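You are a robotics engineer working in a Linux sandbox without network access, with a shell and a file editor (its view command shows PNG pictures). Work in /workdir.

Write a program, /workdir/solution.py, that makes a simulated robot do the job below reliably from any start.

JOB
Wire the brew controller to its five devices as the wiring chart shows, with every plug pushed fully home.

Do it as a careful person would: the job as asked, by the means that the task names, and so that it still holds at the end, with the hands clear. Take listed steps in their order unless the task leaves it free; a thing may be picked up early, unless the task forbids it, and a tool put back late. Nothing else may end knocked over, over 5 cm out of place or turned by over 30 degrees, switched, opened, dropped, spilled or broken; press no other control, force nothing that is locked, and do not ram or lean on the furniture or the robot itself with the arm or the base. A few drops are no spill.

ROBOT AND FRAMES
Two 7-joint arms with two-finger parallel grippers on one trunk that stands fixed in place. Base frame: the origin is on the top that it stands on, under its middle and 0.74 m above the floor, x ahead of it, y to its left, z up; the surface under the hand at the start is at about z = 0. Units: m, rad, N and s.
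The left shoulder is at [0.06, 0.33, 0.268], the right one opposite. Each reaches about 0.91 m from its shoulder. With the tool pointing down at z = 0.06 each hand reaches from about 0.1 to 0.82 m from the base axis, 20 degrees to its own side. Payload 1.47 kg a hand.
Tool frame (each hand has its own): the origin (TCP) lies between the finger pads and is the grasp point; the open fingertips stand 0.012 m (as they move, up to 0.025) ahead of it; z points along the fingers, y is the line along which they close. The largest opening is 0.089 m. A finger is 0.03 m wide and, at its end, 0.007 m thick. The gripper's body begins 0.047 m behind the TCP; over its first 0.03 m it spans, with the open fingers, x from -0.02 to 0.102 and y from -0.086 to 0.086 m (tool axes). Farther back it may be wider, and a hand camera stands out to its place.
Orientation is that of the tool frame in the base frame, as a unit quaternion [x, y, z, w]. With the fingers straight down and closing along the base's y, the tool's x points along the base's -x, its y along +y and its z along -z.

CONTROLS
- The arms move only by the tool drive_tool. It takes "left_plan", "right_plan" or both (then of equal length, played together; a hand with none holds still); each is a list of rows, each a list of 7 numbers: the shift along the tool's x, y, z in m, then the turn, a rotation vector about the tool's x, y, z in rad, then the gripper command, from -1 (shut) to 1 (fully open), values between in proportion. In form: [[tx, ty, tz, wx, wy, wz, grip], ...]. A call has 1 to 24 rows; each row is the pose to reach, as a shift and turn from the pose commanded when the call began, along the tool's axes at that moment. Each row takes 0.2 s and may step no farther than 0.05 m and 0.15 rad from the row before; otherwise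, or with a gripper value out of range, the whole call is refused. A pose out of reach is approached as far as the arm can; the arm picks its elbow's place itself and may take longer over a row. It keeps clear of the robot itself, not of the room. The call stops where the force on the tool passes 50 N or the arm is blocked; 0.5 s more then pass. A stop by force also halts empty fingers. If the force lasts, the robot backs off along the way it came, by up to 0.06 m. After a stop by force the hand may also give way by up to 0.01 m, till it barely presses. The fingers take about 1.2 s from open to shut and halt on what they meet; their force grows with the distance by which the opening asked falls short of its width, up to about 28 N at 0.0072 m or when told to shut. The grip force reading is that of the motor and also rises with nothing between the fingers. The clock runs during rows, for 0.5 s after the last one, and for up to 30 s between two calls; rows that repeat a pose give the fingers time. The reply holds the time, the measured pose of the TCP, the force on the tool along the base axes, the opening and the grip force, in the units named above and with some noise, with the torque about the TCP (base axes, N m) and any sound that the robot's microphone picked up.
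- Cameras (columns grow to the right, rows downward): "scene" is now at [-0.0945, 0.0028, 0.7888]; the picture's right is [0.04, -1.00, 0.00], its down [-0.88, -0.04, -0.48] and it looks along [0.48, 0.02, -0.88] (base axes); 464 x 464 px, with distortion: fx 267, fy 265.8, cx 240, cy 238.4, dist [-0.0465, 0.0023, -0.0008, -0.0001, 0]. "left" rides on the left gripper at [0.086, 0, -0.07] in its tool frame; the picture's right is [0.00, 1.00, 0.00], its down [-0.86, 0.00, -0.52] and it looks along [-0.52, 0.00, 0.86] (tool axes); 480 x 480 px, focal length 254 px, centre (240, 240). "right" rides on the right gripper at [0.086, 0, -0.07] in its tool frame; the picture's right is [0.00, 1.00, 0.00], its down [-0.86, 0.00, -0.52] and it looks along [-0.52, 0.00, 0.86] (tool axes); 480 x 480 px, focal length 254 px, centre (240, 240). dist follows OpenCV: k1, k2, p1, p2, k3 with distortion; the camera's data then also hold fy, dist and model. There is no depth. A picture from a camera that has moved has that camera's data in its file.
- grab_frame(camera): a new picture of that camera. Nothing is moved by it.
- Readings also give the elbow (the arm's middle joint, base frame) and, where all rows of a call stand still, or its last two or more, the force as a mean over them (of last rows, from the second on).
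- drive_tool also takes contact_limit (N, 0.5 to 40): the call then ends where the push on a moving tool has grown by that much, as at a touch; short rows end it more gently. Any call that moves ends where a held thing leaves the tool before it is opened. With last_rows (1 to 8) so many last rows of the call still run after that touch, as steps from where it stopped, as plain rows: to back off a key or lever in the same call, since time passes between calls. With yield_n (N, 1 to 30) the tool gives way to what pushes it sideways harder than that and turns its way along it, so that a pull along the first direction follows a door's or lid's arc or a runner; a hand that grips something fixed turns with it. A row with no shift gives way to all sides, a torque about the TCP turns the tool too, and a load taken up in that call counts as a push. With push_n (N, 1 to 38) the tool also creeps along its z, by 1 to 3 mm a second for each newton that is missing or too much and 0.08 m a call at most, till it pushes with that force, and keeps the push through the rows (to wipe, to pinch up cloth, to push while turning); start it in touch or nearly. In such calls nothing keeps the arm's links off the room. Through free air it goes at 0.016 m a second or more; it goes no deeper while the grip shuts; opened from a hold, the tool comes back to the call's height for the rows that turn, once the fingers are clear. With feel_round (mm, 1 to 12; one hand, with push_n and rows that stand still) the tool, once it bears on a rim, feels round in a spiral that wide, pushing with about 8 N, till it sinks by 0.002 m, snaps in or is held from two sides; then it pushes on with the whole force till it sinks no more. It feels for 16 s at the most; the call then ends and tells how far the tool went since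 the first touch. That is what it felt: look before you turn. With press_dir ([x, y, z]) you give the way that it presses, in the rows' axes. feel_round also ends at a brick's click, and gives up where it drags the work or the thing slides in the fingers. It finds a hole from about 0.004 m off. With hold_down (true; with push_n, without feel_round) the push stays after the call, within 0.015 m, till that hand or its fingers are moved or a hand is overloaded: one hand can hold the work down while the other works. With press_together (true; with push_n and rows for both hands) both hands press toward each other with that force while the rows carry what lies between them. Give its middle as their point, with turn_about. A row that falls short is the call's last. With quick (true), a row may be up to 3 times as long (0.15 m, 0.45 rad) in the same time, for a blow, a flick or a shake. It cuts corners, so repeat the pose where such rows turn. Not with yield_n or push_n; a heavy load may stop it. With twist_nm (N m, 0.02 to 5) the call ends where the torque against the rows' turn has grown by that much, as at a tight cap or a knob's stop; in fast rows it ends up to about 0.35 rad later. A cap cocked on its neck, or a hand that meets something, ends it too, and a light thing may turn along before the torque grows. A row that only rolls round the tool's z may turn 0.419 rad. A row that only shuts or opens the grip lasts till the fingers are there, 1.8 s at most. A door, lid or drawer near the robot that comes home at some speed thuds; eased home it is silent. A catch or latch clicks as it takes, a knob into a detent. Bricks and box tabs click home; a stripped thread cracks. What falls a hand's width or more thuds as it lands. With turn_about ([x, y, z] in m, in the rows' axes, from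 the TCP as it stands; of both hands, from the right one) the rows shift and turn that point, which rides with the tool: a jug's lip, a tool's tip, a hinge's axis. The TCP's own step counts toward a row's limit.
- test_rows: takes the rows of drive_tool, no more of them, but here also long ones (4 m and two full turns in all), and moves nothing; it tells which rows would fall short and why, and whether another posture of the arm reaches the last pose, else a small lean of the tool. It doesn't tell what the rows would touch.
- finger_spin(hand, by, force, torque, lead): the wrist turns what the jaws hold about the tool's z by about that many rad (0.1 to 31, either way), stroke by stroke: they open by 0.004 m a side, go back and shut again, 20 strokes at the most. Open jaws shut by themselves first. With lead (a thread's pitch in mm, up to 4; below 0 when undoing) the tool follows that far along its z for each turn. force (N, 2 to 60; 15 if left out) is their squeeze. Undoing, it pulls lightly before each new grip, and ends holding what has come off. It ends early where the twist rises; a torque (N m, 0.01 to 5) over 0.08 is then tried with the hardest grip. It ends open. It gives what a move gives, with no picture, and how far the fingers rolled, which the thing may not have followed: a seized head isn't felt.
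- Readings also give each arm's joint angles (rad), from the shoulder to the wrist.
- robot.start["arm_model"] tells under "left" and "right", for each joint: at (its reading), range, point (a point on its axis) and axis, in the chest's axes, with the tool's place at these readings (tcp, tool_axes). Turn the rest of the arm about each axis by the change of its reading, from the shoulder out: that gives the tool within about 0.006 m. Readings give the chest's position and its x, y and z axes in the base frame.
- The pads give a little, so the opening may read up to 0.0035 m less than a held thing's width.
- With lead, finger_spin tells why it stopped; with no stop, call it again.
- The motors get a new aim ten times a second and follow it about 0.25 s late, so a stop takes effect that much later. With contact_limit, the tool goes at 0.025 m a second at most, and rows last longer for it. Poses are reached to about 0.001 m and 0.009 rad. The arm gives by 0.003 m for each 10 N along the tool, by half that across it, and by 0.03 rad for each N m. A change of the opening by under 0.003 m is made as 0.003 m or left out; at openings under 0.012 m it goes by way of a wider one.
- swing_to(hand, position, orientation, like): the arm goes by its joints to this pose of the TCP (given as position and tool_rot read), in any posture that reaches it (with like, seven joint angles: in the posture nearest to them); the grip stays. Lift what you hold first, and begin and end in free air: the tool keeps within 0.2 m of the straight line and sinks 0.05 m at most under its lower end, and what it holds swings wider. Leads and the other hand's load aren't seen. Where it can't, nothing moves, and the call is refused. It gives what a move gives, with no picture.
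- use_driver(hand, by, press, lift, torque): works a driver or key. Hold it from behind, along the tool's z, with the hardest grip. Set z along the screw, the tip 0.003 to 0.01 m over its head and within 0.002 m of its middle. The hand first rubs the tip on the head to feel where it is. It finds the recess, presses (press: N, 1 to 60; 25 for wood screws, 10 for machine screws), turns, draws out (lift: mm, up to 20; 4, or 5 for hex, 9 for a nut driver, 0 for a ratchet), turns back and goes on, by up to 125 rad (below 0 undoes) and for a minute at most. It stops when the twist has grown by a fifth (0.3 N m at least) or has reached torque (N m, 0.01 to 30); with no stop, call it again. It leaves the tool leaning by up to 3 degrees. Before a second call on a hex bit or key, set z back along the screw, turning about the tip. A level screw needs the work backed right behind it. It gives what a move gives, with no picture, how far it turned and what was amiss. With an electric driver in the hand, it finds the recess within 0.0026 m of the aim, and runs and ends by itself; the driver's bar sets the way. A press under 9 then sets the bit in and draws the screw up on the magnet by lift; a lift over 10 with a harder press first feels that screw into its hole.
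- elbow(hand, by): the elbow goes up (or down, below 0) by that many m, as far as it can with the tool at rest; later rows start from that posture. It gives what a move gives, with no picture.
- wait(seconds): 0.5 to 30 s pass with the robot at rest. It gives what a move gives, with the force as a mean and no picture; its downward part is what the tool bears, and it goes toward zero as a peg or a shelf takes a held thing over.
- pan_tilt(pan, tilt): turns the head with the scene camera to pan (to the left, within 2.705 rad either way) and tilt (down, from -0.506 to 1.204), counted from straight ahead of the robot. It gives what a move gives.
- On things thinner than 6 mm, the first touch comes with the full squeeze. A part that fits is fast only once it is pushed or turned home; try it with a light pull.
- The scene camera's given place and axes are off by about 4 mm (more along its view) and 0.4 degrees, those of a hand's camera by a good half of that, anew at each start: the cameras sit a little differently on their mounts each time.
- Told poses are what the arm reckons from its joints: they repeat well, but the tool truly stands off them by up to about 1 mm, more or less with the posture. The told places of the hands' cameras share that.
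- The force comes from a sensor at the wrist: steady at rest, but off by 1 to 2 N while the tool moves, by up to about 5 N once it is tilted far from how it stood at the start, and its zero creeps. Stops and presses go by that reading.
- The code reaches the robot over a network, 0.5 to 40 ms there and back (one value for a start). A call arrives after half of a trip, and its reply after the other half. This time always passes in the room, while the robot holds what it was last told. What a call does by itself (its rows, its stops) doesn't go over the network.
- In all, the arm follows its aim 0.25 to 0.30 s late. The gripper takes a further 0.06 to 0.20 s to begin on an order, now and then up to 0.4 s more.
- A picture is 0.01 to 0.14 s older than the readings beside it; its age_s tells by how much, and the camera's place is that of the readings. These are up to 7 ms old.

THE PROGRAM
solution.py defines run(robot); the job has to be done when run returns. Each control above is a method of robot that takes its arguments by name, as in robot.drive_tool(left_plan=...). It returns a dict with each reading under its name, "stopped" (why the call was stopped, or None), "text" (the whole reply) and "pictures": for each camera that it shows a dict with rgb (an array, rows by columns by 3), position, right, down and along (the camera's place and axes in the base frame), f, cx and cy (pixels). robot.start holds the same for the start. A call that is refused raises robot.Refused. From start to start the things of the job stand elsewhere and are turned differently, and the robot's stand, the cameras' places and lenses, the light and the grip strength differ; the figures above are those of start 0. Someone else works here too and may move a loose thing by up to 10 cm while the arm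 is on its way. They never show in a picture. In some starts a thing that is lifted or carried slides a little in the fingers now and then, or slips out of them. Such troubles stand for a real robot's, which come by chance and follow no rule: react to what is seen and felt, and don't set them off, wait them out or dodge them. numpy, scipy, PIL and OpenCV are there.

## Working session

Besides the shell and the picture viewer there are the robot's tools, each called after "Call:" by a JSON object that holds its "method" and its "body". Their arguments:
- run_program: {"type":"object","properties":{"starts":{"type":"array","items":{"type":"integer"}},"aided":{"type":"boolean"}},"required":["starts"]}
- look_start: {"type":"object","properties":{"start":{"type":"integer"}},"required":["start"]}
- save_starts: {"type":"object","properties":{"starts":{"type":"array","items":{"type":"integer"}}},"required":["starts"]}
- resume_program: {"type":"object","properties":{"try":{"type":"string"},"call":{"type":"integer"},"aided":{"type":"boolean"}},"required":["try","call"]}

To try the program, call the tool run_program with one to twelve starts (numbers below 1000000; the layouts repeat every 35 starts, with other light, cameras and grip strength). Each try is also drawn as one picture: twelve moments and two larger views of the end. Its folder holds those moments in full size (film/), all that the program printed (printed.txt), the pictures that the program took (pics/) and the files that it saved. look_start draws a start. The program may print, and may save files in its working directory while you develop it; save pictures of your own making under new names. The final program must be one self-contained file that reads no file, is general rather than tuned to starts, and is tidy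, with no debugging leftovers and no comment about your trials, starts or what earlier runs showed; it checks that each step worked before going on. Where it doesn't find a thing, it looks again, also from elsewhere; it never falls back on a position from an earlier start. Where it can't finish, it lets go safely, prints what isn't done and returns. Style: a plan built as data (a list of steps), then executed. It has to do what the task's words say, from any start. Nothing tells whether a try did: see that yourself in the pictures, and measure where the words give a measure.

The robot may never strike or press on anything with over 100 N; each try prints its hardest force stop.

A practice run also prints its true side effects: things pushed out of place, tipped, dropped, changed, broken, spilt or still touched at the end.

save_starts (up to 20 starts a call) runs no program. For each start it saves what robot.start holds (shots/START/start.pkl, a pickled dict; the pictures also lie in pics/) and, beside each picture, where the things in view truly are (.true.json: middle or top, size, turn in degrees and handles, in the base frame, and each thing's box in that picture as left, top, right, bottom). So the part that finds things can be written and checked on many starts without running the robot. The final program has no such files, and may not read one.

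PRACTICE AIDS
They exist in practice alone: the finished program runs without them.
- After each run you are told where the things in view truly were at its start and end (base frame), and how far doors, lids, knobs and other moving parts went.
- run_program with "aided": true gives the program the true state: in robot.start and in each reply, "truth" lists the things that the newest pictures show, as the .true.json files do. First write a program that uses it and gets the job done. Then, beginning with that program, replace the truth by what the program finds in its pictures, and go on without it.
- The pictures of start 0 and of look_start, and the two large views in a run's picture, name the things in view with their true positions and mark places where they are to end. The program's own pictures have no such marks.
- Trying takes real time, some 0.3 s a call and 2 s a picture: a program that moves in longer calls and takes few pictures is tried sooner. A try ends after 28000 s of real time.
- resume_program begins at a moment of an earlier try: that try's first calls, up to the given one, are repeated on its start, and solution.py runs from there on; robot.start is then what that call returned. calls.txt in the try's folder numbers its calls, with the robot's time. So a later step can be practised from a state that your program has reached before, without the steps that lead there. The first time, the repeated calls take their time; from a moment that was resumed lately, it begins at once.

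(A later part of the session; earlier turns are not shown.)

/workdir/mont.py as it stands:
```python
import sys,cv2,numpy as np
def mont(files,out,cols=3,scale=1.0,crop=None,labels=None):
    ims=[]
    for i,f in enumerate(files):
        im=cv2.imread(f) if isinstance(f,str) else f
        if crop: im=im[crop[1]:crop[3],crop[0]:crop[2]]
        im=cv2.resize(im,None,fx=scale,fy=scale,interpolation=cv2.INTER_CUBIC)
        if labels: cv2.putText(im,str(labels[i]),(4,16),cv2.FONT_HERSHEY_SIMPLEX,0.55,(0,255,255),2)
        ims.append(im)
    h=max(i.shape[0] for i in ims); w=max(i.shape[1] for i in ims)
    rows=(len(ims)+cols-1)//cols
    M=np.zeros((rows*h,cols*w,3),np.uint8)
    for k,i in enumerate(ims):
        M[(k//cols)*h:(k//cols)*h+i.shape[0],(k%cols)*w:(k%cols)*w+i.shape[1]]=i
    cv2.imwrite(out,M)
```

View /workdir/tmp/b.png

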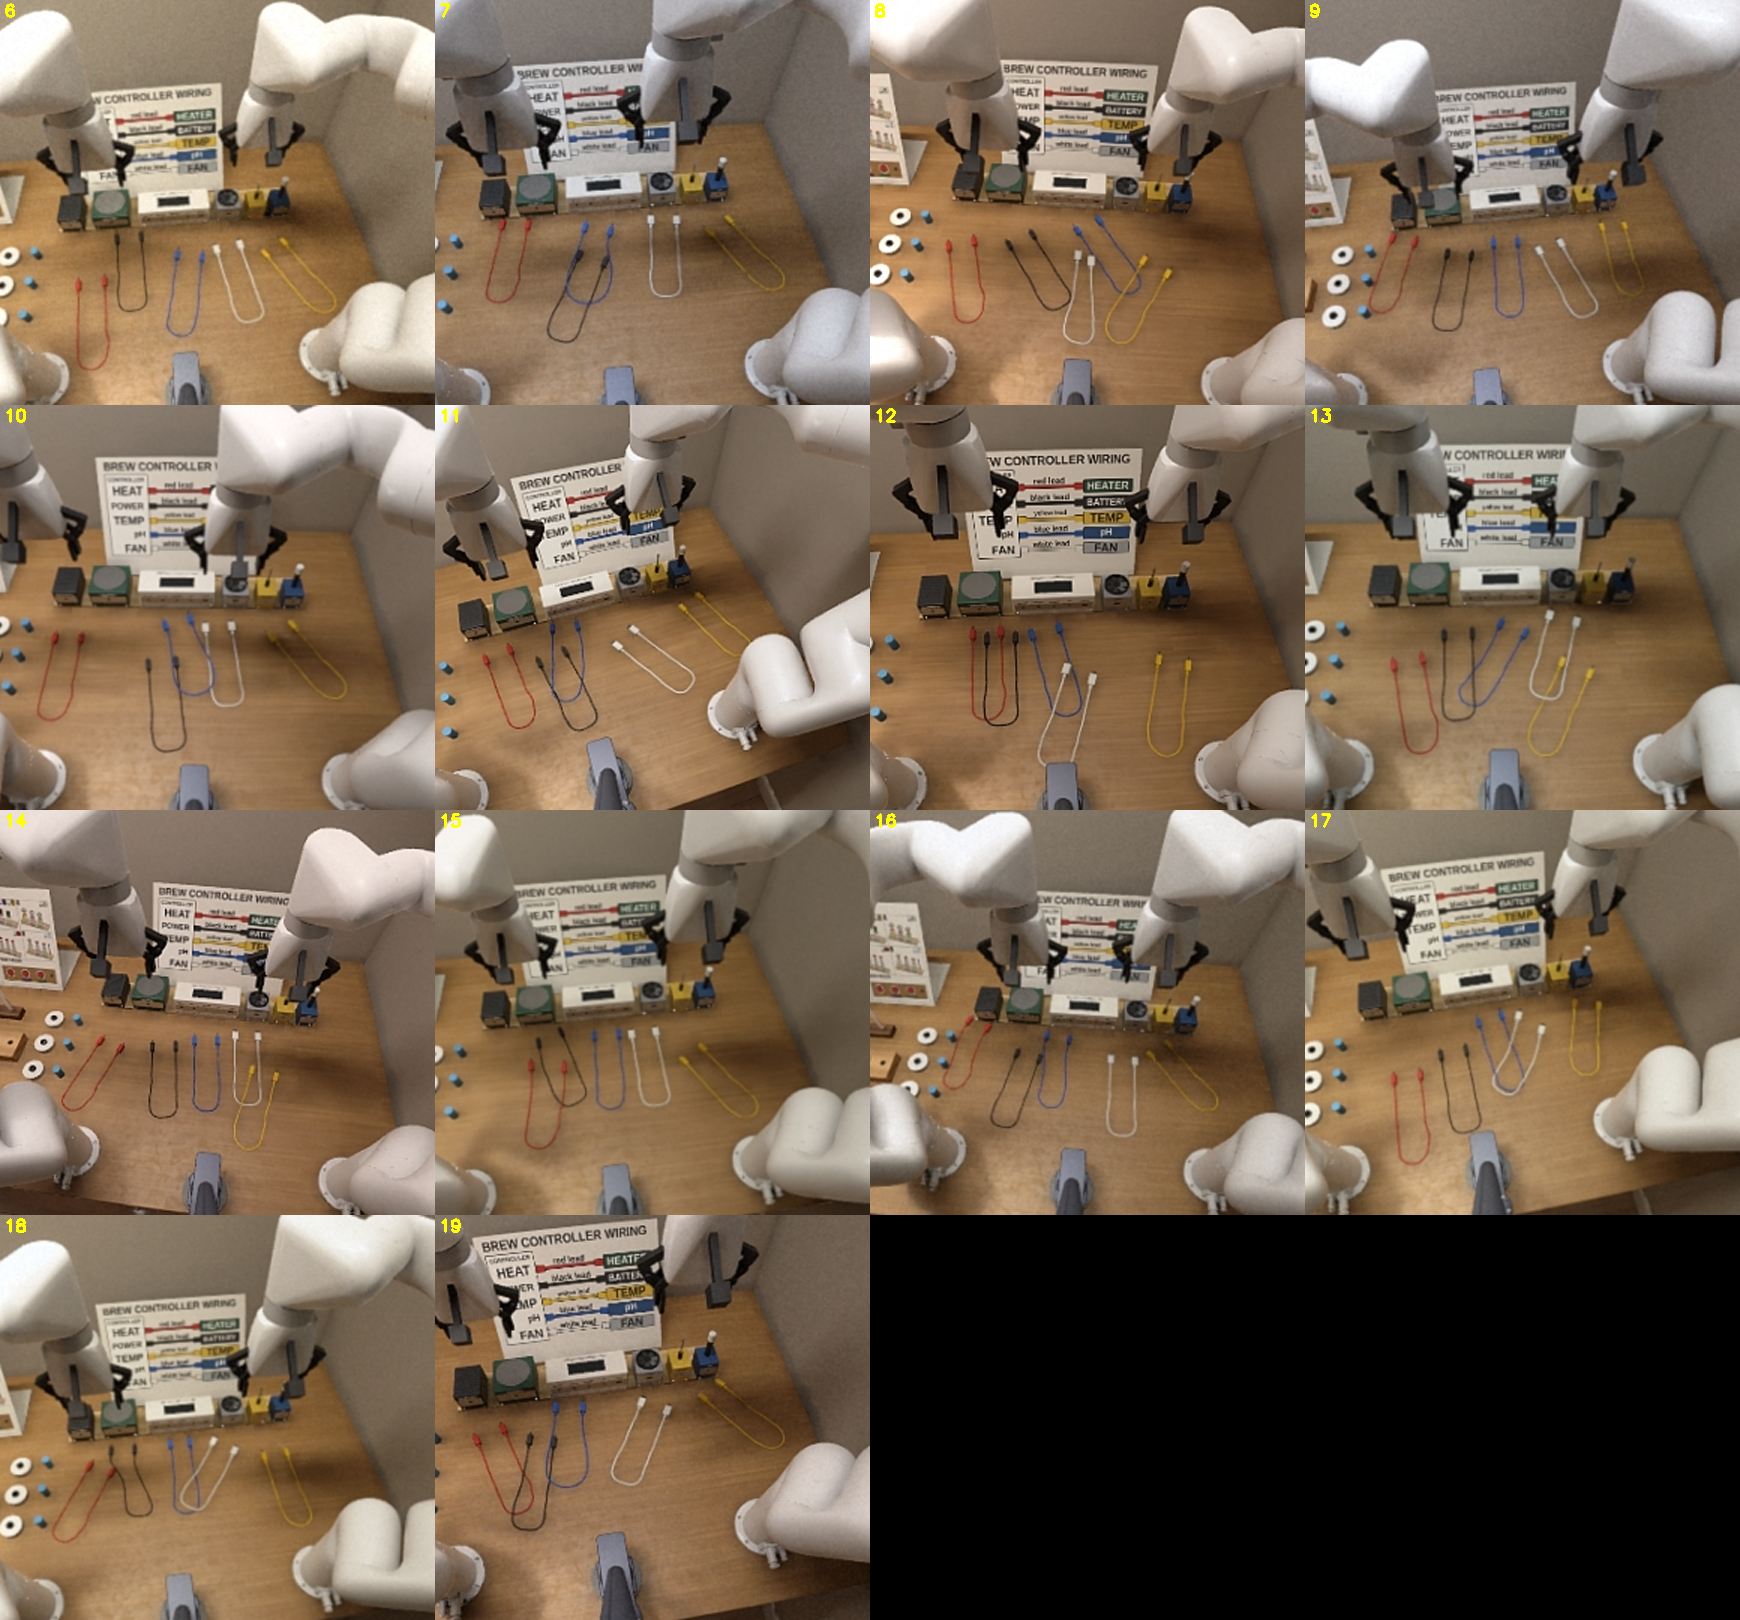

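```bash
cd /workdir; python3 -c "
import json,pickle
names=set()
for i in range(20):
    T={}
    s=pickle.load(open(f'shots/{i}/start.pkl','rb'))
    d=json.load(open(f'shots/{i}/pics/000_scene.true.json'))
    o=[]
    for t in d['things']:
        names.add(t['name'])
        if 'plug' in t['name']: o.append('%s%.2f,%.2f,%d/%d/%d'%(t['name'][:3],t['centre'][0],t['centre'][1],t['centre'][2]*1000,t['yaw']+90,t['tilt']))
    print(i,' '.join(o))
    print('    ',s['left_position'],s['right_position'],s['left_tool_rot'],s['head pan, tilt'], s['chest position'])
print(names)
"
```

```text
0 red0.39,0.27,7/11/90 red0.39,0.20,7/10/90 bla0.40,0.14,7/-15/90 bla0.40,0.08,7/-15/90 blu0.43,0.03,7/-19/90 blu0.41,-0.04,7/-19/90 whi0.39,-0.10,7/-2/90 whi0.39,-0.16,7/-2/90 yel0.31,-0.21,7/-10/90 yel0.30,-0.28,7/-10/90
     [0.4275, 0.1764, 0.2849] [0.3592, -0.1564, 0.3328] [0.0, 1.0, 0.0, 0.0] [0.044, 1.072] [-0.0001, 0.0, 0.268]
1 red0.45,0.39,7/-7/90 red0.45,0.32,7/-7/90 bla0.44,0.21,7/28/90 bla0.47,0.15,7/29/90 blu0.47,0.07,7/-19/88 blu0.45,0.01,7/-13/90 whi0.41,-0.03,7/-16/90 whi0.39,-0.10,7/-16/90 yel0.37,-0.15,7/-27/90 yel0.34,-0.21,7/-27/90
     [0.3339, 0.204, 0.3481] [0.3839, -0.0775, 0.2927] [0.0, 1.0, 0.0, 0.0] [0.234, 1.061] [-0.0, -0.0001, 0.2679]
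2 red0.35,0.23,7/-9/90 red0.34,0.16,7/-9/90 bla0.34,0.02,7/27/90 bla0.35,-0.04,7/21/89 blu0.47,0.05,7/7/90 blu0.48,-0.02,7/6/90 whi0.42,-0.16,7/-36/90 whi0.40,-0.22,7/-29/90 yel0.47,-0.23,7/-33/90 yel0.43,-0.28,7/-33/90
     [0.3776, 0.1033, 0.2959] [0.3907, -0.2481, 0.337] [0.0, 1.0, 0.0, 0.0] [0.059, 1.052] [-0.0002, 0.0001, 0.268]
3 red0.39,0.36,7/37/90 red0.42,0.31,7/33/88 bla0.44,0.25,7/-16/90 bla0.41,0.19,7/-15/90 blu0.41,0.15,7/-8/90 blu0.40,0.08,7/-8/90 whi0.32,0.06,7/9/90 whi0.33,-0.01,7/9/90 yel0.33,-0.18,7/33/90 yel0.37,-0.24,7/33/90
     [0.4602, 0.3583, 0.2736] [0.3704, -0.127, 0.3233] [-0.002, 1.0, -0.001, 0.0] [-0.087, 1.086] [0.0, -0.0001, 0.268]
4 red0.39,0.29,7/-2/90 red0.39,0.22,7/-2/90 bla0.34,0.10,7/-33/90 bla0.30,0.04,7/-33/90 blu0.38,0.02,7/-11/90 blu0.36,-0.04,7/-11/90 whi0.40,-0.12,7/0/90 whi0.40,-0.19,7/-1/90 yel0.31,-0.20,7/-19/90 yel0.28,-0.26,7/-19/90
     [0.3171, 0.0418, 0.3776] [0.3712, -0.2758, 0.3458] [0.0, 1.0, 0.0, -0.001] [-0.009, 1.103] [-0.0002, -0.0001, 0.2679]
5 red0.38,0.25,7/-27/90 red0.35,0.19,7/-27/89 bla0.46,0.25,7/19/90 bla0.49,0.19,7/19/90 blu0.41,0.05,7/-4/90 blu0.41,-0.02,7/-5/90 whi0.44,-0.07,7/14/90 whi0.45,-0.14,7/4/90 yel0.41,-0.20,7/-12/90 yel0.39,-0.27,7/-15/90
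     [0.3425, 0.1895, 0.3639] [0.3853, -0.0714, 0.3316] [0.0, 1.0, -0.001, -0.001] [0.11, 1.035] [-0.0, -0.0001, 0.2679]
6 red0.29,0.27,7/4/90 red0.30,0.20,7/4/90 bla0.43,0.17,7/3/90 bla0.43,0.10,7/3/90 blu0.36,0.00,7/-11/90 blu0.35,-0.07,7/-11/90 whi0.37,-0.11,7/8/90 whi0.38,-0.17,7/8/90 yel0.35,-0.24,7/29/90 yel0.38,-0.30,7/29/90
     [0.3643, 0.1435, 0.3174] [0.4246, -0.1843, 0.2899] [-0.001, 1.0, -0.001, 0.0] [-0.087, 1.035] [0.0001, 0.0001, 0.2681]
7 red0.50,0.28,7/-7/89 red0.49,0.21,7/-7/90 bla0.38,0.07,7/-23/90 bla0.35,0.01,7/-23/90 blu0.47,0.06,7/-16/90 blu0.45,-0.01,7/-16/90 whi0.47,-0.12,7/-6/90 whi0.46,-0.18,7/-7/90 yel0.42,-0.26,7/29/90 yel0.45,-0.32,7/29/90
     [0.3656, 0.1403, 0.3541] [0.3736, -0.1178, 0.3797] [0.0, 1.0, 0.0, 0.0] [-0.089, 1.03] [0.0001, 0.0, 0.268]
8 red0.36,0.36,7/18/90 red0.39,0.29,7/18/90 bla0.38,0.20,7/34/90 bla0.42,0.14,7/34/90 blu0.44,0.02,7/33/90 blu0.48,-0.03,7/33/90 whi0.36,0.02,7/-2/90 whi0.35,-0.02,7/1/90 yel0.36,-0.15,7/-28/90 yel0.33,-0.21,7/-30/90
     [0.3534, 0.1693, 0.3398] [0.4368, -0.1535, 0.2719] [0.0, 1.0, 0.002, -0.001] [0.082, 1.042] [-0.0, 0.0001, 0.2681]
9 red0.49,0.23,7/-19/90 red0.47,0.17,7/-19/90 bla0.42,0.08,7/-13/90 bla0.41,0.01,7/-13/90 blu0.44,-0.06,7/-4/90 blu0.44,-0.12,7/-4/90 whi0.40,-0.18,7/15/90 whi0.41,-0.24,7/15/90 yel0.46,-0.38,7/-4/90 yel0.46,-0.44,7/-4/90
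     [0.3855, 0.0684, 0.2897] [0.3152, -0.2327, 0.379] [-0.001, 1.0, 0.0, 0.0] [-0.126, 1.005] [0.0001, -0.0002, 0.268]
10 red0.42,0.36,7/-1/90 red0.41,0.29,7/-1/90 bla0.34,0.12,7/7/90 bla0.35,0.05,7/7/90 blu0.46,0.08,7/18/90 blu0.48,0.01,7/18/90 whi0.45,-0.03,7/5/90 whi0.46,-0.09,7/5/90 yel0.43,-0.19,7/33/90 yel0.46,-0.25,7/33/90
     [0.382, 0.2608, 0.3372] [0.3867, -0.0636, 0.3007] [0.0, 1.0, -0.001, 0.001] [0.007, 1.049] [0.0, -0.0001, 0.2681]
11 red0.40,0.23,7/10/90 red0.41,0.17,7/10/90 bla0.34,0.10,7/11/90 bla0.35,0.03,7/14/90 blu0.44,0.04,7/-11/90 blu0.43,-0.03,7/-1/90 whi0.33,-0.11,7/31/90 whi0.36,-0.17,7/31/90 yel0.39,-0.33,7/21/90 yel0.42,-0.39,7/21/90
     [0.3851, 0.0711, 0.3235] [0.4084, -0.2182, 0.3288] [-0.001, 1.0, 0.0, 0.0] [-0.305, 1.094] [0.0002, 0.0, 0.2681]
12 red0.42,0.20,7/3/90 red0.42,0.13,7/3/90 bla0.40,0.16,7/1/90 bla0.40,0.10,7/1/90 blu0.41,0.06,7/13/90 blu0.43,-0.01,7/13/90 whi0.31,-0.02,9/-19/90 whi0.28,-0.08,7/-17/90 yel0.32,-0.24,7/-16/90 yel0.31,-0.30,7/-16/90
     [0.3704, 0.1276, 0.3776] [0.4151, -0.2053, 0.3092] [0.0, 1.0, 0.0, 0.0] [-0.042, 1.058] [-0.0, -0.0001, 0.268]
13 red0.30,0.25,7/14/90 red0.32,0.19,7/14/90 bla0.38,0.14,7/4/90 bla0.39,0.07,7/2/90 blu0.41,0.00,7/-21/90 blu0.38,-0.06,7/-28/90 whi0.43,-0.12,7/-18/90 whi0.41,-0.19,7/-18/90 yel0.30,-0.14,7/-27/90 yel0.27,-0.20,7/-27/90
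     [0.3716, 0.1251, 0.3569] [0.4394, -0.1451, 0.2864] [0.001, 1.0, 0.002, 0.001] [-0.012, 1.084] [0.0001, -0.0001, 0.2679]
14 red0.39,0.35,7/-16/90 red0.37,0.29,7/-16/90 bla0.39,0.19,7/9/90 bla0.40,0.13,7/9/90 blu0.42,0.07,7/6/90 blu0.43,0.01,7/6/90 whi0.45,-0.04,7/3/90 whi0.46,-0.11,7/3/90 yel0.34,-0.10,7/-12/90 yel0.33,-0.17,7/-12/90
     [0.3384, 0.1971, 0.363] [0.3743, -0.1149, 0.3096] [-0.001, 1.0, 0.0, 0.0] [0.129, 1.058] [-0.0, -0.0002, 0.2681]
15 red0.38,0.20,7/3/90 red0.37,0.11,7/-2/90 bla0.45,0.18,7/8/90 bla0.48,0.11,7/17/90 blu0.46,0.02,7/-2/90 blu0.46,-0.05,7/-2/90 whi0.45,-0.08,7/1/90 whi0.45,-0.15,7/1/90 yel0.35,-0.21,7/31/90 yel0.38,-0.27,7/31/90
     [0.4379, 0.1497, 0.2897] [0.3531, -0.1694, 0.3802] [-0.001, 1.0, 0.0, 0.0] [-0.126, 1.049] [0.0001, -0.0001, 0.2679]
16 red0.47,0.35,7/-19/90 red0.44,0.29,7/-19/90 bla0.36,0.18,7/-11/90 bla0.35,0.12,7/-11/90 blu0.43,0.10,7/-7/90 blu0.42,0.04,7/-7/90 whi0.36,-0.09,7/-1/90 whi0.36,-0.15,7/-1/90 yel0.39,-0.20,7/38/90 yel0.43,-0.25,7/38/90
     [0.371, 0.1247, 0.3151] [0.3707, -0.1278, 0.3345] [0.0, 1.0, 0.0, 0.0] [0.086, 1.063] [-0.0001, 0.0001, 0.268]
17 red0.27,0.20,7/1/90 red0.28,0.13,7/1/90 bla0.32,0.07,7/2/90 bla0.32,0.01,7/2/90 blu0.41,-0.04,7/6/90 blu0.42,-0.11,7/6/90 whi0.40,-0.15,7/-24/89 whi0.35,-0.20,7/-25/90 yel0.42,-0.32,7/-18/90 yel0.40,-0.39,7/-18/90
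     [0.3702, 0.1264, 0.356] [0.391, -0.2461, 0.3158] [0.001, 1.0, -0.002, -0.001] [-0.182, 1.122] [-0.0001, 0.0001, 0.268]
18 red0.43,0.22,7/-27/90 red0.40,0.16,7/-27/90 bla0.47,0.16,7/-4/90 bla0.47,0.09,7/-4/90 blu0.47,-0.01,7/3/90 blu0.47,-0.07,7/-1/90 whi0.47,-0.14,7/-30/90 whi0.42,-0.19,7/-32/90 yel0.40,-0.28,7/4/90 yel0.40,-0.34,7/4/90
     [0.3709, 0.1276, 0.3159] [0.3333, -0.2055, 0.356] [0.0, 1.0, 0.0, 0.001] [-0.131, 1.021] [-0.0002, -0.0001, 0.2679]
19 red0.38,0.29,7/19/90 red0.40,0.22,7/19/90 bla0.36,0.16,7/-11/90 bla0.34,0.10,7/-12/90 blu0.44,0.09,7/-9/90 blu0.43,0.02,7/-9/90 whi0.42,-0.12,7/-30/90 whi0.38,-0.18,7/-30/90 yel0.41,-0.28,7/36/90 yel0.45,-0.34,7/35/90
     [0.4284, 0.175, 0.2881] [0.3485, -0.1767, 0.3775] [0.0, 1.0, 0.0, 0.0] [-0.162, 1.147] [-0.0, -0.0, 0.268]
{'yellow lead', 'wiring chart', 'blue lead', 'red lead', 'red plug', 'black lead', 'white lead', 'blue plug', 'white plug', 'yellow plug', 'black plug', 'airlock bell'}
```

Call:
{"method": "look_start", "body": {"start": 12}}

```text
clock: 0.0
left_position: [0.3704, 0.1276, 0.3776]
left_tool_rot: [0.0, 1.0, 0.0, 0.0]
left_ft_force: [0.0, 0.0, 0.0]
left_torque: [0.0, 0.0, 0.0]
left_finger_gap: 0.0888
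left_gripper_force: 0.0
left_joint angles: [0.902, -0.363, -0.255, 1.96, -0.091, 1.534, -2.473]
left_elbow: [0.035, 0.3829, 0.5601]
right_position: [0.4151, -0.2053, 0.3092]
right_tool_rot: [-0.001, 1.0, 0.0, 0.001]
right_ft_force: [0.0, 0.0, 0.0]
right_torque: [0.0, 0.0, 0.0]
right_finger_gap: 0.0888
right_gripper_force: 0.0
right_joint angles: [0.962, -0.412, -0.515, 2.154, -0.202, 1.354, -2.616]
right_elbow: [0.0381, -0.407, 0.555]
chest position: [-0.0, -0.0001, 0.268]
chest axes: [[1.0, 0.0, 0.0], [0.0, 1.0, 0.0], [0.0, 0.0, 1.0]]
head pan, tilt: [-0.042, 1.058]
pictures: runs/002_start12/pics/000_scene.png, runs/002_start12/pics/000_right.png, runs/002_start12/pics/000_left.png
```

```bash
cd /workdir; python3 -c "
from mont import *
mont(['shots/12/pics/000_left.png','shots/12/pics/000_right.png'],'tmp/b.png',2,2,(0,0,480,330))
"; grep -l "wiring chart" shots/*/pics/*.true.json | head -3; python3 - <<'E'
import json,glob
for f in sorted(glob.glob('/workdir/shots/*/pics/000_scene.true.json')):
    for t in json.load(open(f))['things']:
        if t['name']=='wiring chart': print(f,t)
E
```

```text
shots/11/pics/000_left.true.json
shots/11/pics/000_right.true.json
shots/11/pics/000_scene.true.json
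/workdir/shots/11/pics/000_scene.true.json {'name': 'wiring chart', 'centre': [0.673, -0.171, 0.133], 'size': [0.42, 0.178, 0.265], 'yaw': -91.0, 'tilt': 0, 'foot_top_z': [0.0, 0.265], 'box': [159, 105, 270, 191]}
/workdir/shots/12/pics/000_scene.true.json {'name': 'wiring chart', 'centre': [0.676, -0.006, 0.133], 'size': [0.42, 0.178, 0.265], 'yaw': -91.0, 'tilt': 0, 'foot_top_z': [0.0, 0.265], 'box': [173, 99, 292, 186]}
/workdir/shots/13/pics/000_scene.true.json {'name': 'wiring chart', 'centre': [0.673, -0.002, 0.133], 'size': [0.42, 0.178, 0.265], 'yaw': -91.0, 'tilt': 0, 'foot_top_z': [0.0, 0.265], 'box': [184, 96, 296, 181]}
/workdir/shots/4/pics/000_scene.true.json {'name': 'wiring chart', 'centre': [0.626, 0.012, 0.133], 'size': [0.42, 0.178, 0.265], 'yaw': -89.0, 'tilt': 0, 'foot_top_z': [0.0, 0.265], 'box': [178, 123, 285, 196]}
/workdir/shots/8/pics/000_scene.true.json {'name': 'wiring chart', 'centre': [0.731, 0.05, 0.133], 'size': [0.42, 0.178, 0.265], 'yaw': -90.0, 'tilt': 0, 'foot_top_z': [0.0, 0.265], 'box': [196, 110, 302, 189]}
```

View /workdir/tmp/b.png

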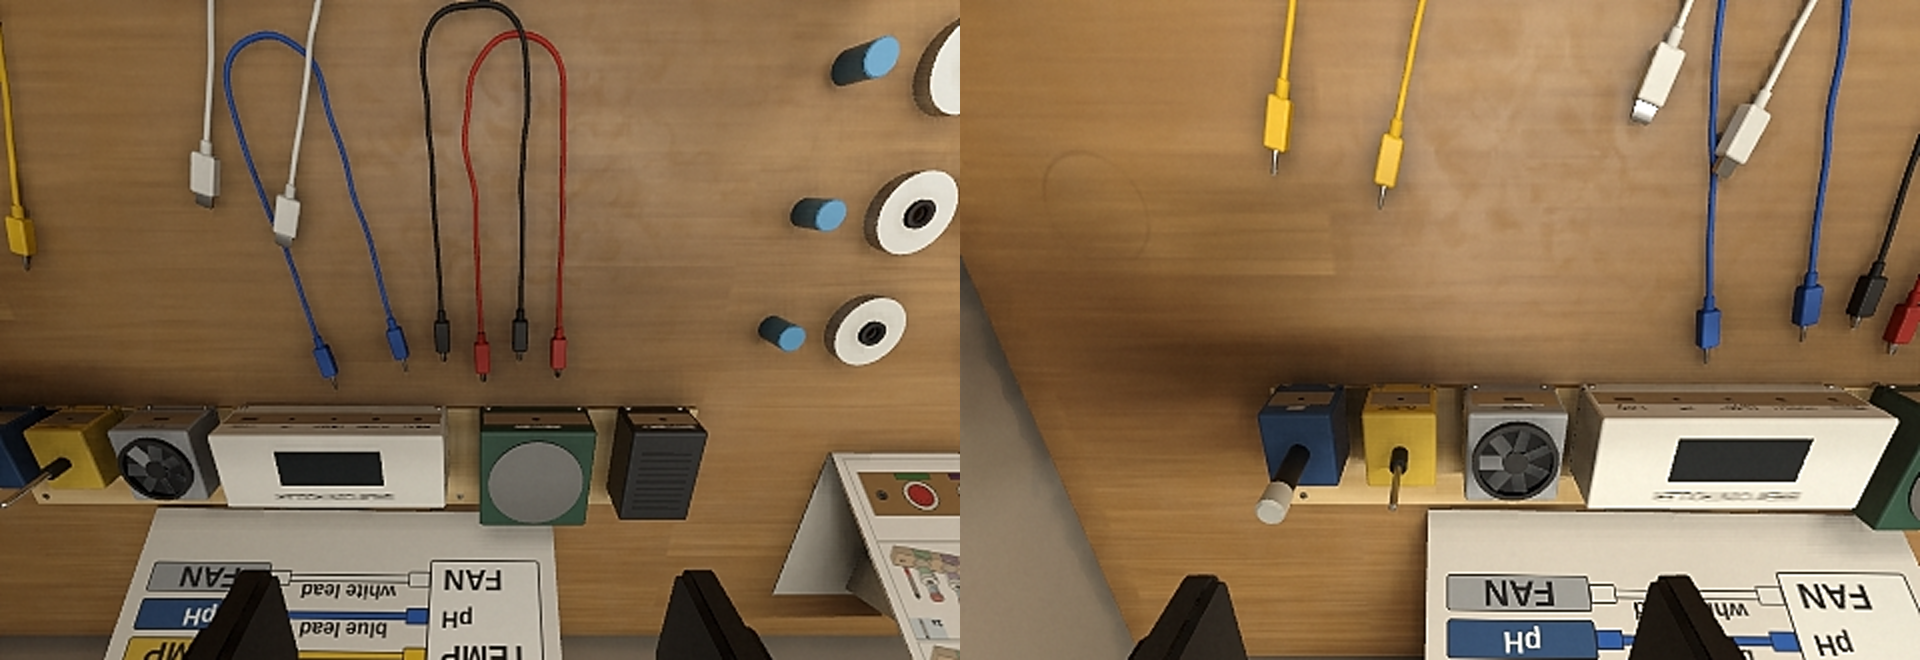

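```bash
cd /workdir; cat > base.py <<'E'
import numpy as np, cv2, pickle, time
from scipy.spatial.transform import Rotation as Rot

DOWN = np.array([[-1.,0,0],[0,1,0],[0,0,-1]])
def tool_axes(yaw=0., pitch=0., roll=0.):
    return Rot.from_euler('z',yaw).as_matrix() @ Rot.from_euler('y',-pitch).as_matrix() @ Rot.from_euler('x',roll).as_matrix() @ DOWN

class Arm:
    def __init__(s, robot, name):
        s.robot=robot; s.name=name; s.grip=1.; s.take(robot.start); s.p=s.mp.copy(); s.R=s.mR.copy()
    def take(s,r):
        s.r=r
        s.mp=np.array(r[s.name+'_position']); s.mR=Rot.from_quat(r[s.name+'_tool_rot']).as_matrix()
    def rows(s,p,R,grip,step=0.04,turn=0.12):
        d=s.R.T@(np.array(p)-s.p); w=Rot.from_matrix(s.R.T@R).as_rotvec()
        n=max(1,int(np.ceil(max(np.linalg.norm(d)/step,np.linalg.norm(w)/turn))))
        return [list(d*k/n)+list(w*k/n)+[grip] for k in range(1,n+1)]
    def move(s,p,R=None,grip=None,step=0.04,hold=0,**kw):
        R=s.R if R is None else R
        if grip is not None: s.grip=grip
        rows=s.rows(p,R,s.grip,step)
        rows=rows+[rows[-1]]*hold
        assert len(rows)<=24,len(rows)
        r=s.robot.drive_tool(**{s.name+'_plan':[[float(v) for v in x] for x in rows]},**kw)
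        s.take(r)
        if r['stopped']: s.p=s.mp.copy(); s.R=s.mR.copy()
        else: s.p=np.array(p,float); s.R=R
        return r
E
cat base.py > solution.py; cat >> solution.py <<'E'

def run(robot):
    L=Arm(robot,'left'); R=Arm(robot,'right')
    pics=[]
    def shot(a):
        r=robot.grab_frame(camera=a.name); pics.append(r['pictures'][a.name]); return r
    r=R.move([0.3,-0.35,0.3],tool_axes())
    print(r['text']); print(r.keys(), r['pictures'].keys())
    for y in (0.24,0.12,0.0):
        r=L.move([0.44,y,0.07],tool_axes(0,0.5)); print(r['text'])
        r=shot(L)
    print(r['text'])
    r=L.move([0.43,0.15,0.04],tool_axes(0,0.)); shot(L)
    L.move([0.35,0.3,0.25],tool_axes())
    for y in (-0.24,-0.12,0.0):
        r=R.move([0.44,y,0.07],tool_axes(0,0.5)); print(r['text'])
        shot(R)
    r=R.move([0.30,-0.05,0.04],tool_axes(0,0.)); shot(R)
    r=R.move([0.32,-0.27,0.04],tool_axes(0,0.)); shot(R)
    R.move([0.35,-0.3,0.25],tool_axes())
    pickle.dump(pics,open('pics.pkl','wb'))
E
```

```text
(no output)
```

Call:
{"method": "run_program", "body": {"starts": [12], "aided": true}}

```text
start 12: the program ran to its end; ended at 23 s after 21 calls; force stops 0; side effects: none; picture: runs/003_start12/film.png
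truly, at the start (base frame, m): red lead middle [0.29, 0.157, 0.003]; red plug middle [0.416, 0.199, 0.007], turned -87.0 degrees; red plug middle [0.421, 0.131, 0.007], turned -87.0 degrees; black lead middle [0.273, 0.127, 0.003]; black plug middle [0.401, 0.164, 0.007], turned -89.0 degrees; black plug middle [0.402, 0.096, 0.007], turned -89.0 degrees; blue lead middle [0.29, -0.005, 0.003]; blue plug middle [0.41, 0.057, 0.007], turned -77.0 degrees; blue plug middle [0.426, -0.009, 0.007], turned -77.0 degrees; white lead middle [0.173, -0.009, 0.004]; white plug middle [0.308, -0.022, 0.009], turned -109.0 degrees; white plug middle [0.28, -0.078, 0.007], turned -107.0 degrees; yellow lead middle [0.19, -0.234, 0.003]; yellow plug middle [0.324, -0.237, 0.007], turned -106.0 degrees; yellow plug middle [0.306, -0.302, 0.007], turned -106.0 degrees; wiring chart middle [0.676, -0.006, 0.133], turned -91.0 degrees
truly, at the end (base frame, m): red lead middle [0.29, 0.157, 0.003]; red plug middle [0.416, 0.199, 0.007], turned -87.0 degrees; red plug middle [0.421, 0.131, 0.007], turned -87.0 degrees; black lead middle [0.273, 0.127, 0.003]; black plug middle [0.401, 0.164, 0.007], turned -89.0 degrees; black plug middle [0.402, 0.096, 0.007], turned -89.0 degrees; blue lead middle [0.29, -0.005, 0.003]; blue plug middle [0.41, 0.057, 0.007], turned -77.0 degrees; blue plug middle [0.426, -0.009, 0.007], turned -77.0 degrees; white lead middle [0.173, -0.009, 0.004]; white plug middle [0.308, -0.022, 0.009], turned -109.0 degrees; white plug middle [0.28, -0.078, 0.007], turned -107.0 degrees; yellow lead middle [0.19, -0.234, 0.003]; yellow plug middle [0.324, -0.237, 0.007], turned -106.0 degrees; yellow plug middle [0.306, -0.302, 0.007], turned -106.0 degrees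; airlock bell middle [0.305, 0.385, 0.019], turned -90.0 degrees
0.4067, -0.23, 0.2624]
right_tool_rot: [-0.001, 0.999, -0.006, 0.043]
right_ft_force: [-0.1, 0.2, 0.0]
right_torque: [-0.02, -0.01, -0.01]
right_finger_gap: 0.0888
right_gripper_force: 0.1
right_joint angles: [0.853, -0.515, -0.466, 2.388, -0.293, 1.164, -2.602]
right_elbow: [0.0099, -0.424, 0.5462]
right joints allow a turn about the tool's z of: [6.283, -1.222]
the right forearm leant on something, up to 17 N
chest position: [-0.0, -0.0001, 0.268]
chest axes: [[1.0, 0.0, 0.0], [0.0, 1.0, 0.0], [0.0, 0.0, 1.0]]
head pan, tilt: [-0.042, 1.058]
hardest press of base, trunk or arm so far: 40 N
stops so far: 2
stopped in row 3 (right hand): the arm was blocked; the commanded pose is now the measured one
clock: 14.8
left_position: [0.35, 0.2995, 0.2498]
left_tool_rot: [0.0, 1.0, 0.0, 0.002]
left_ft_force: [-0.3, -0.4, 0.0]
left_torque: [0.06, -0.04, 0.0]
left_finger_gap: 0.0888
left_gripper_force: 0.0
left_joint angles: [0.152, -0.646, -0.038, 2.545, -0.024, 1.239, -3.012]
left_elbow: [-0.0728, 0.3522, 0.5339]
right_position: [0.439, -0.1192, 0.07]
right_tool_rot: [-0.001, 0.969, 0.001, 0.247]
right_ft_force: [-0.1, 0.5, -0.2]
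right_torque: [-0.08, -0.02, -0.03]
right_finger_gap: 0.0888
right_gripper_force: 0.0
right_joint angles: [0.682, 0.072, -0.223, 2.573, -1.339, 0.204, -1.391]
right_elbow: [0.123, -0.2942, 0.5568]
right joints allow a turn about the tool's z of: [4.363, -1.571]
chest position: [-0.0, -0.0001, 0.268]
chest axes: [[1.0, 0.0, 0.0], [0.0, 1.0, 0.0], [0.0, 0.0, 1.0]]
head pan, tilt: [-0.042, 1.058]
hardest press of base, trunk or arm so far: 40 N
stops so far: 2
clock: 16.8
left_position: [0.35, 0.2994, 0.2498]
left_tool_rot: [-0.001, 1.0, -0.001, 0.001]
left_ft_force: [-0.3, -0.5, 0.1]
left_torque: [0.07, -0.04, 0.0]
left_finger_gap: 0.0888
left_gripper_force: 0.1
left_joint angles: [0.152, -0.646, -0.04, 2.545, -0.024, 1.239, -3.012]
left_elbow: [-0.0728, 0.3522, 0.5339]
right_position: [0.4397, 0.0001, 0.0703]
right_tool_rot: [-0.001, 0.969, 0.001, 0.246]
right_ft_force: [-0.1, 0.4, 0.1]
right_torque: [-0.04, 0.0, -0.03]
right_finger_gap: 0.0888
right_gripper_force: 0.1
right_joint angles: [0.799, 0.248, -0.051, 2.327, -1.051, 0.368, -1.431]
right_elbow: [0.147, -0.2439, 0.5392]
right joints allow a turn about the tool's z of: [6.109, -1.571]
chest position: [-0.0, -0.0001, 0.268]
chest axes: [[1.0, 0.0, 0.0], [0.0, 1.0, 0.0], [0.0, 0.0, 1.0]]
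head pan, tilt: [-0.042, 1.058]
hardest press of base, trunk or arm so far: 40 N
stops so far: 2
```

```bash
cd /workdir; ls runs/003_start12 runs/003_start12/pics; cat runs/003_start12/calls.txt | cut -c1-200; grep -v -E "chest|head|left_|_torque" runs/003_start12/printed.txt | head -70
```

```text
runs/003_start12:
calls.txt
film
film.png
pics
pics.pkl
printed.txt
solution.py

runs/003_start12/pics:
000_left.json
000_left.png
000_right.json
000_right.png
000_scene.json
000_scene.png
003_left.json
003_left.png
006_left.json
006_left.png
008_left.json
008_left.png
010_left.json
010_left.png
014_right.json
014_right.png
016_right.json
016_right.png
018_right.json
018_right.png
021_right.json
021_right.png
023_right.json
023_right.png
1 1.8 s drive_tool
2 4.3 s drive_tool
3 4.3 s grab_frame
4 6.3 s drive_tool
5 6.3 s grab_frame
6 7.5 s drive_tool
7 7.5 s grab_frame
8 10.1 s drive_tool
9 10.1 s grab_frame
10 12.0 s drive_tool
11 13.1 s drive_tool
12 13.1 s grab_frame
13 14.8 s drive_tool
14 14.8 s grab_frame
15 16.8 s drive_tool
16 16.8 s grab_frame
17 19.1 s drive_tool
18 19.1 s grab_frame
19 21.0 s drive_tool
20 21.0 s grab_frame
21 22.7 s drive_tool
clock: 1.8
right_position: [0.3973, -0.2275, 0.307]
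right_tool_rot: [0.0, 1.0, -0.002, 0.001]
right_ft_force: [0.0, 0.1, 0.1]
right_finger_gap: 0.0888
right_gripper_force: 0.1
right_joint angles: [0.881, -0.492, -0.464, 2.224, -0.223, 1.37, -2.632]
right_elbow: [0.0161, -0.42, 0.548]
right joints allow a turn about the tool's z of: [6.283, -1.396]
the right forearm leant on something, up to 72 N
hardest press of base, trunk or arm so far: 40 N
stops so far: 1
stopped in row 3 (right hand): the arm was blocked (forearm on something outside); the commanded pose is now the measured one
clock: 4.3
right_position: [0.3973, -0.2274, 0.3071]
right_tool_rot: [-0.001, 1.0, -0.002, 0.001]
right_ft_force: [-0.1, 0.0, 0.0]
right_finger_gap: 0.0888
right_gripper_force: 0.0
right_joint angles: [0.881, -0.492, -0.464, 2.225, -0.223, 1.37, -2.632]
right_elbow: [0.0161, -0.42, 0.548]
left joints allow a turn about the tool's z of: [1.745, -4.363]
hardest press of base, trunk or arm so far: 40 N
stops so far: 1
clock: 6.3
right_position: [0.3973, -0.2274, 0.307]
right_tool_rot: [-0.001, 1.0, -0.002, 0.001]
right_ft_force: [-0.1, 0.1, 0.0]
right_finger_gap: 0.0888
right_gripper_force: 0.1
right_joint angles: [0.881, -0.492, -0.464, 2.224, -0.223, 1.37, -2.632]
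right_elbow: [0.0161, -0.42, 0.548]
left joints allow a turn about the tool's z of: [1.571, -4.363]
hardest press of base, trunk or arm so far: 40 N
stops so far: 1
clock: 7.5
right_position: [0.3973, -0.2279, 0.307]
right_tool_rot: [0.0, 1.0, -0.002, 0.001]
right_ft_force: [-0.1, 0.0, 0.1]
right_finger_gap: 0.0888
right_gripper_force: 0.2
right_joint angles: [0.881, -0.494, -0.464, 2.225, -0.223, 1.37, -2.632]
right_elbow: [0.0161, -0.42, 0.548]
left joints allow a turn about the tool's z of: [1.745, -4.538]
hardest press of base, trunk or arm so far: 40 N
stops so far: 1
taken
clock: 13.1
right_position: [0.4067, -0.23, 0.2624]
right_tool_rot: [-0.001, 0.999, -0.006, 0.043]
right_ft_force: [-0.1, 0.2, 0.0]
right_finger_gap: 0.0888
right_gripper_force: 0.1
right_joint angles: [0.853, -0.515, -0.466, 2.388, -0.293, 1.164, -2.602]
right_elbow: [0.0099, -0.424, 0.5462]
right joints allow a turn about the tool's z of: [6.283, -1.222]
the right forearm leant on something, up to 17 N
hardest press of base, trunk or arm so far: 40 N
stops so far: 2
stopped in row 3 (right hand): the arm was blocked; the commanded pose is now the measured one
clock: 14.8
right_position: [0.439, -0.1192, 0.07]
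right_tool_rot: [-0.001, 0.969, 0.001, 0.247]
right_ft_force: [-0.1, 0.5, -0.2]
right_finger_gap: 0.0888
right_gripper_force: 0.0
right_joint angles: [0.682, 0.072, -0.223, 2.573, -1.339, 0.204, -1.391]
right_elbow: [0.123, -0.2942, 0.5568]
right joints allow a turn about the tool's z of: [4.363, -1.571]
hardest press of base, trunk or arm so far: 40 N
```

View /workdir/runs/003_start12/film.png

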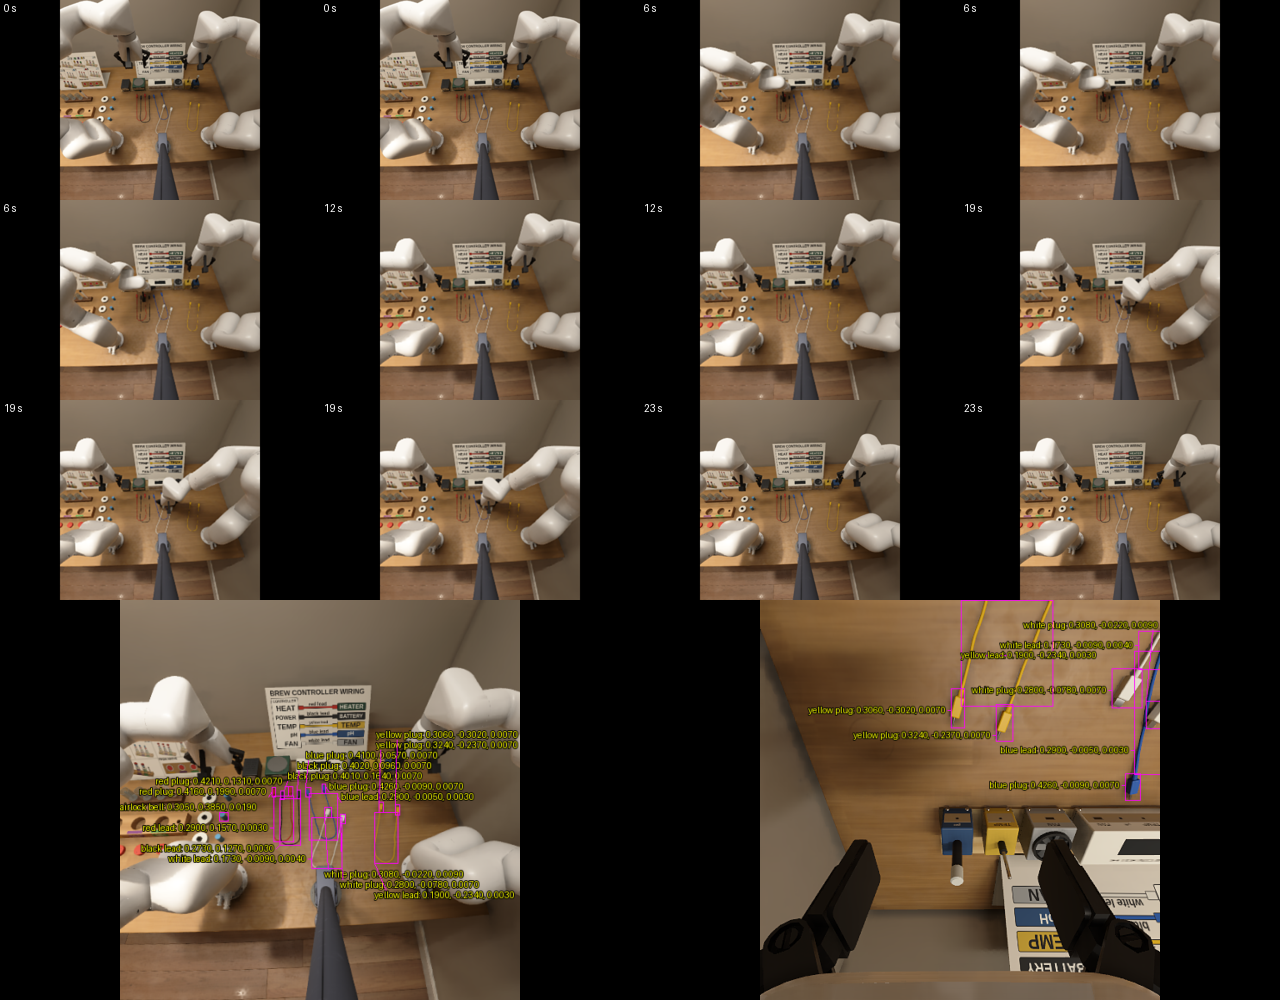

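```bash
cd /workdir; python3 -c "
from mont import *
import glob
fs=sorted(glob.glob('runs/003_start12/pics/0*_*.png'))[3:]
print(fs)
ims=[cv2.rotate(cv2.imread(f),cv2.ROTATE_180) for f in fs]
mont([ims[i] for i in (0,1,2,5)],'tmp/b.png',2,2,(0,100,480,480))
mont([ims[i] for i in (3,7,8)],'tmp/c.png',2,2,(0,100,480,480))
"
```

```text
['runs/003_start12/pics/003_left.png', 'runs/003_start12/pics/006_left.png', 'runs/003_start12/pics/008_left.png', 'runs/003_start12/pics/010_left.png', 'runs/003_start12/pics/014_right.png', 'runs/003_start12/pics/016_right.png', 'runs/003_start12/pics/018_right.png', 'runs/003_start12/pics/021_right.png', 'runs/003_start12/pics/023_right.png']
```

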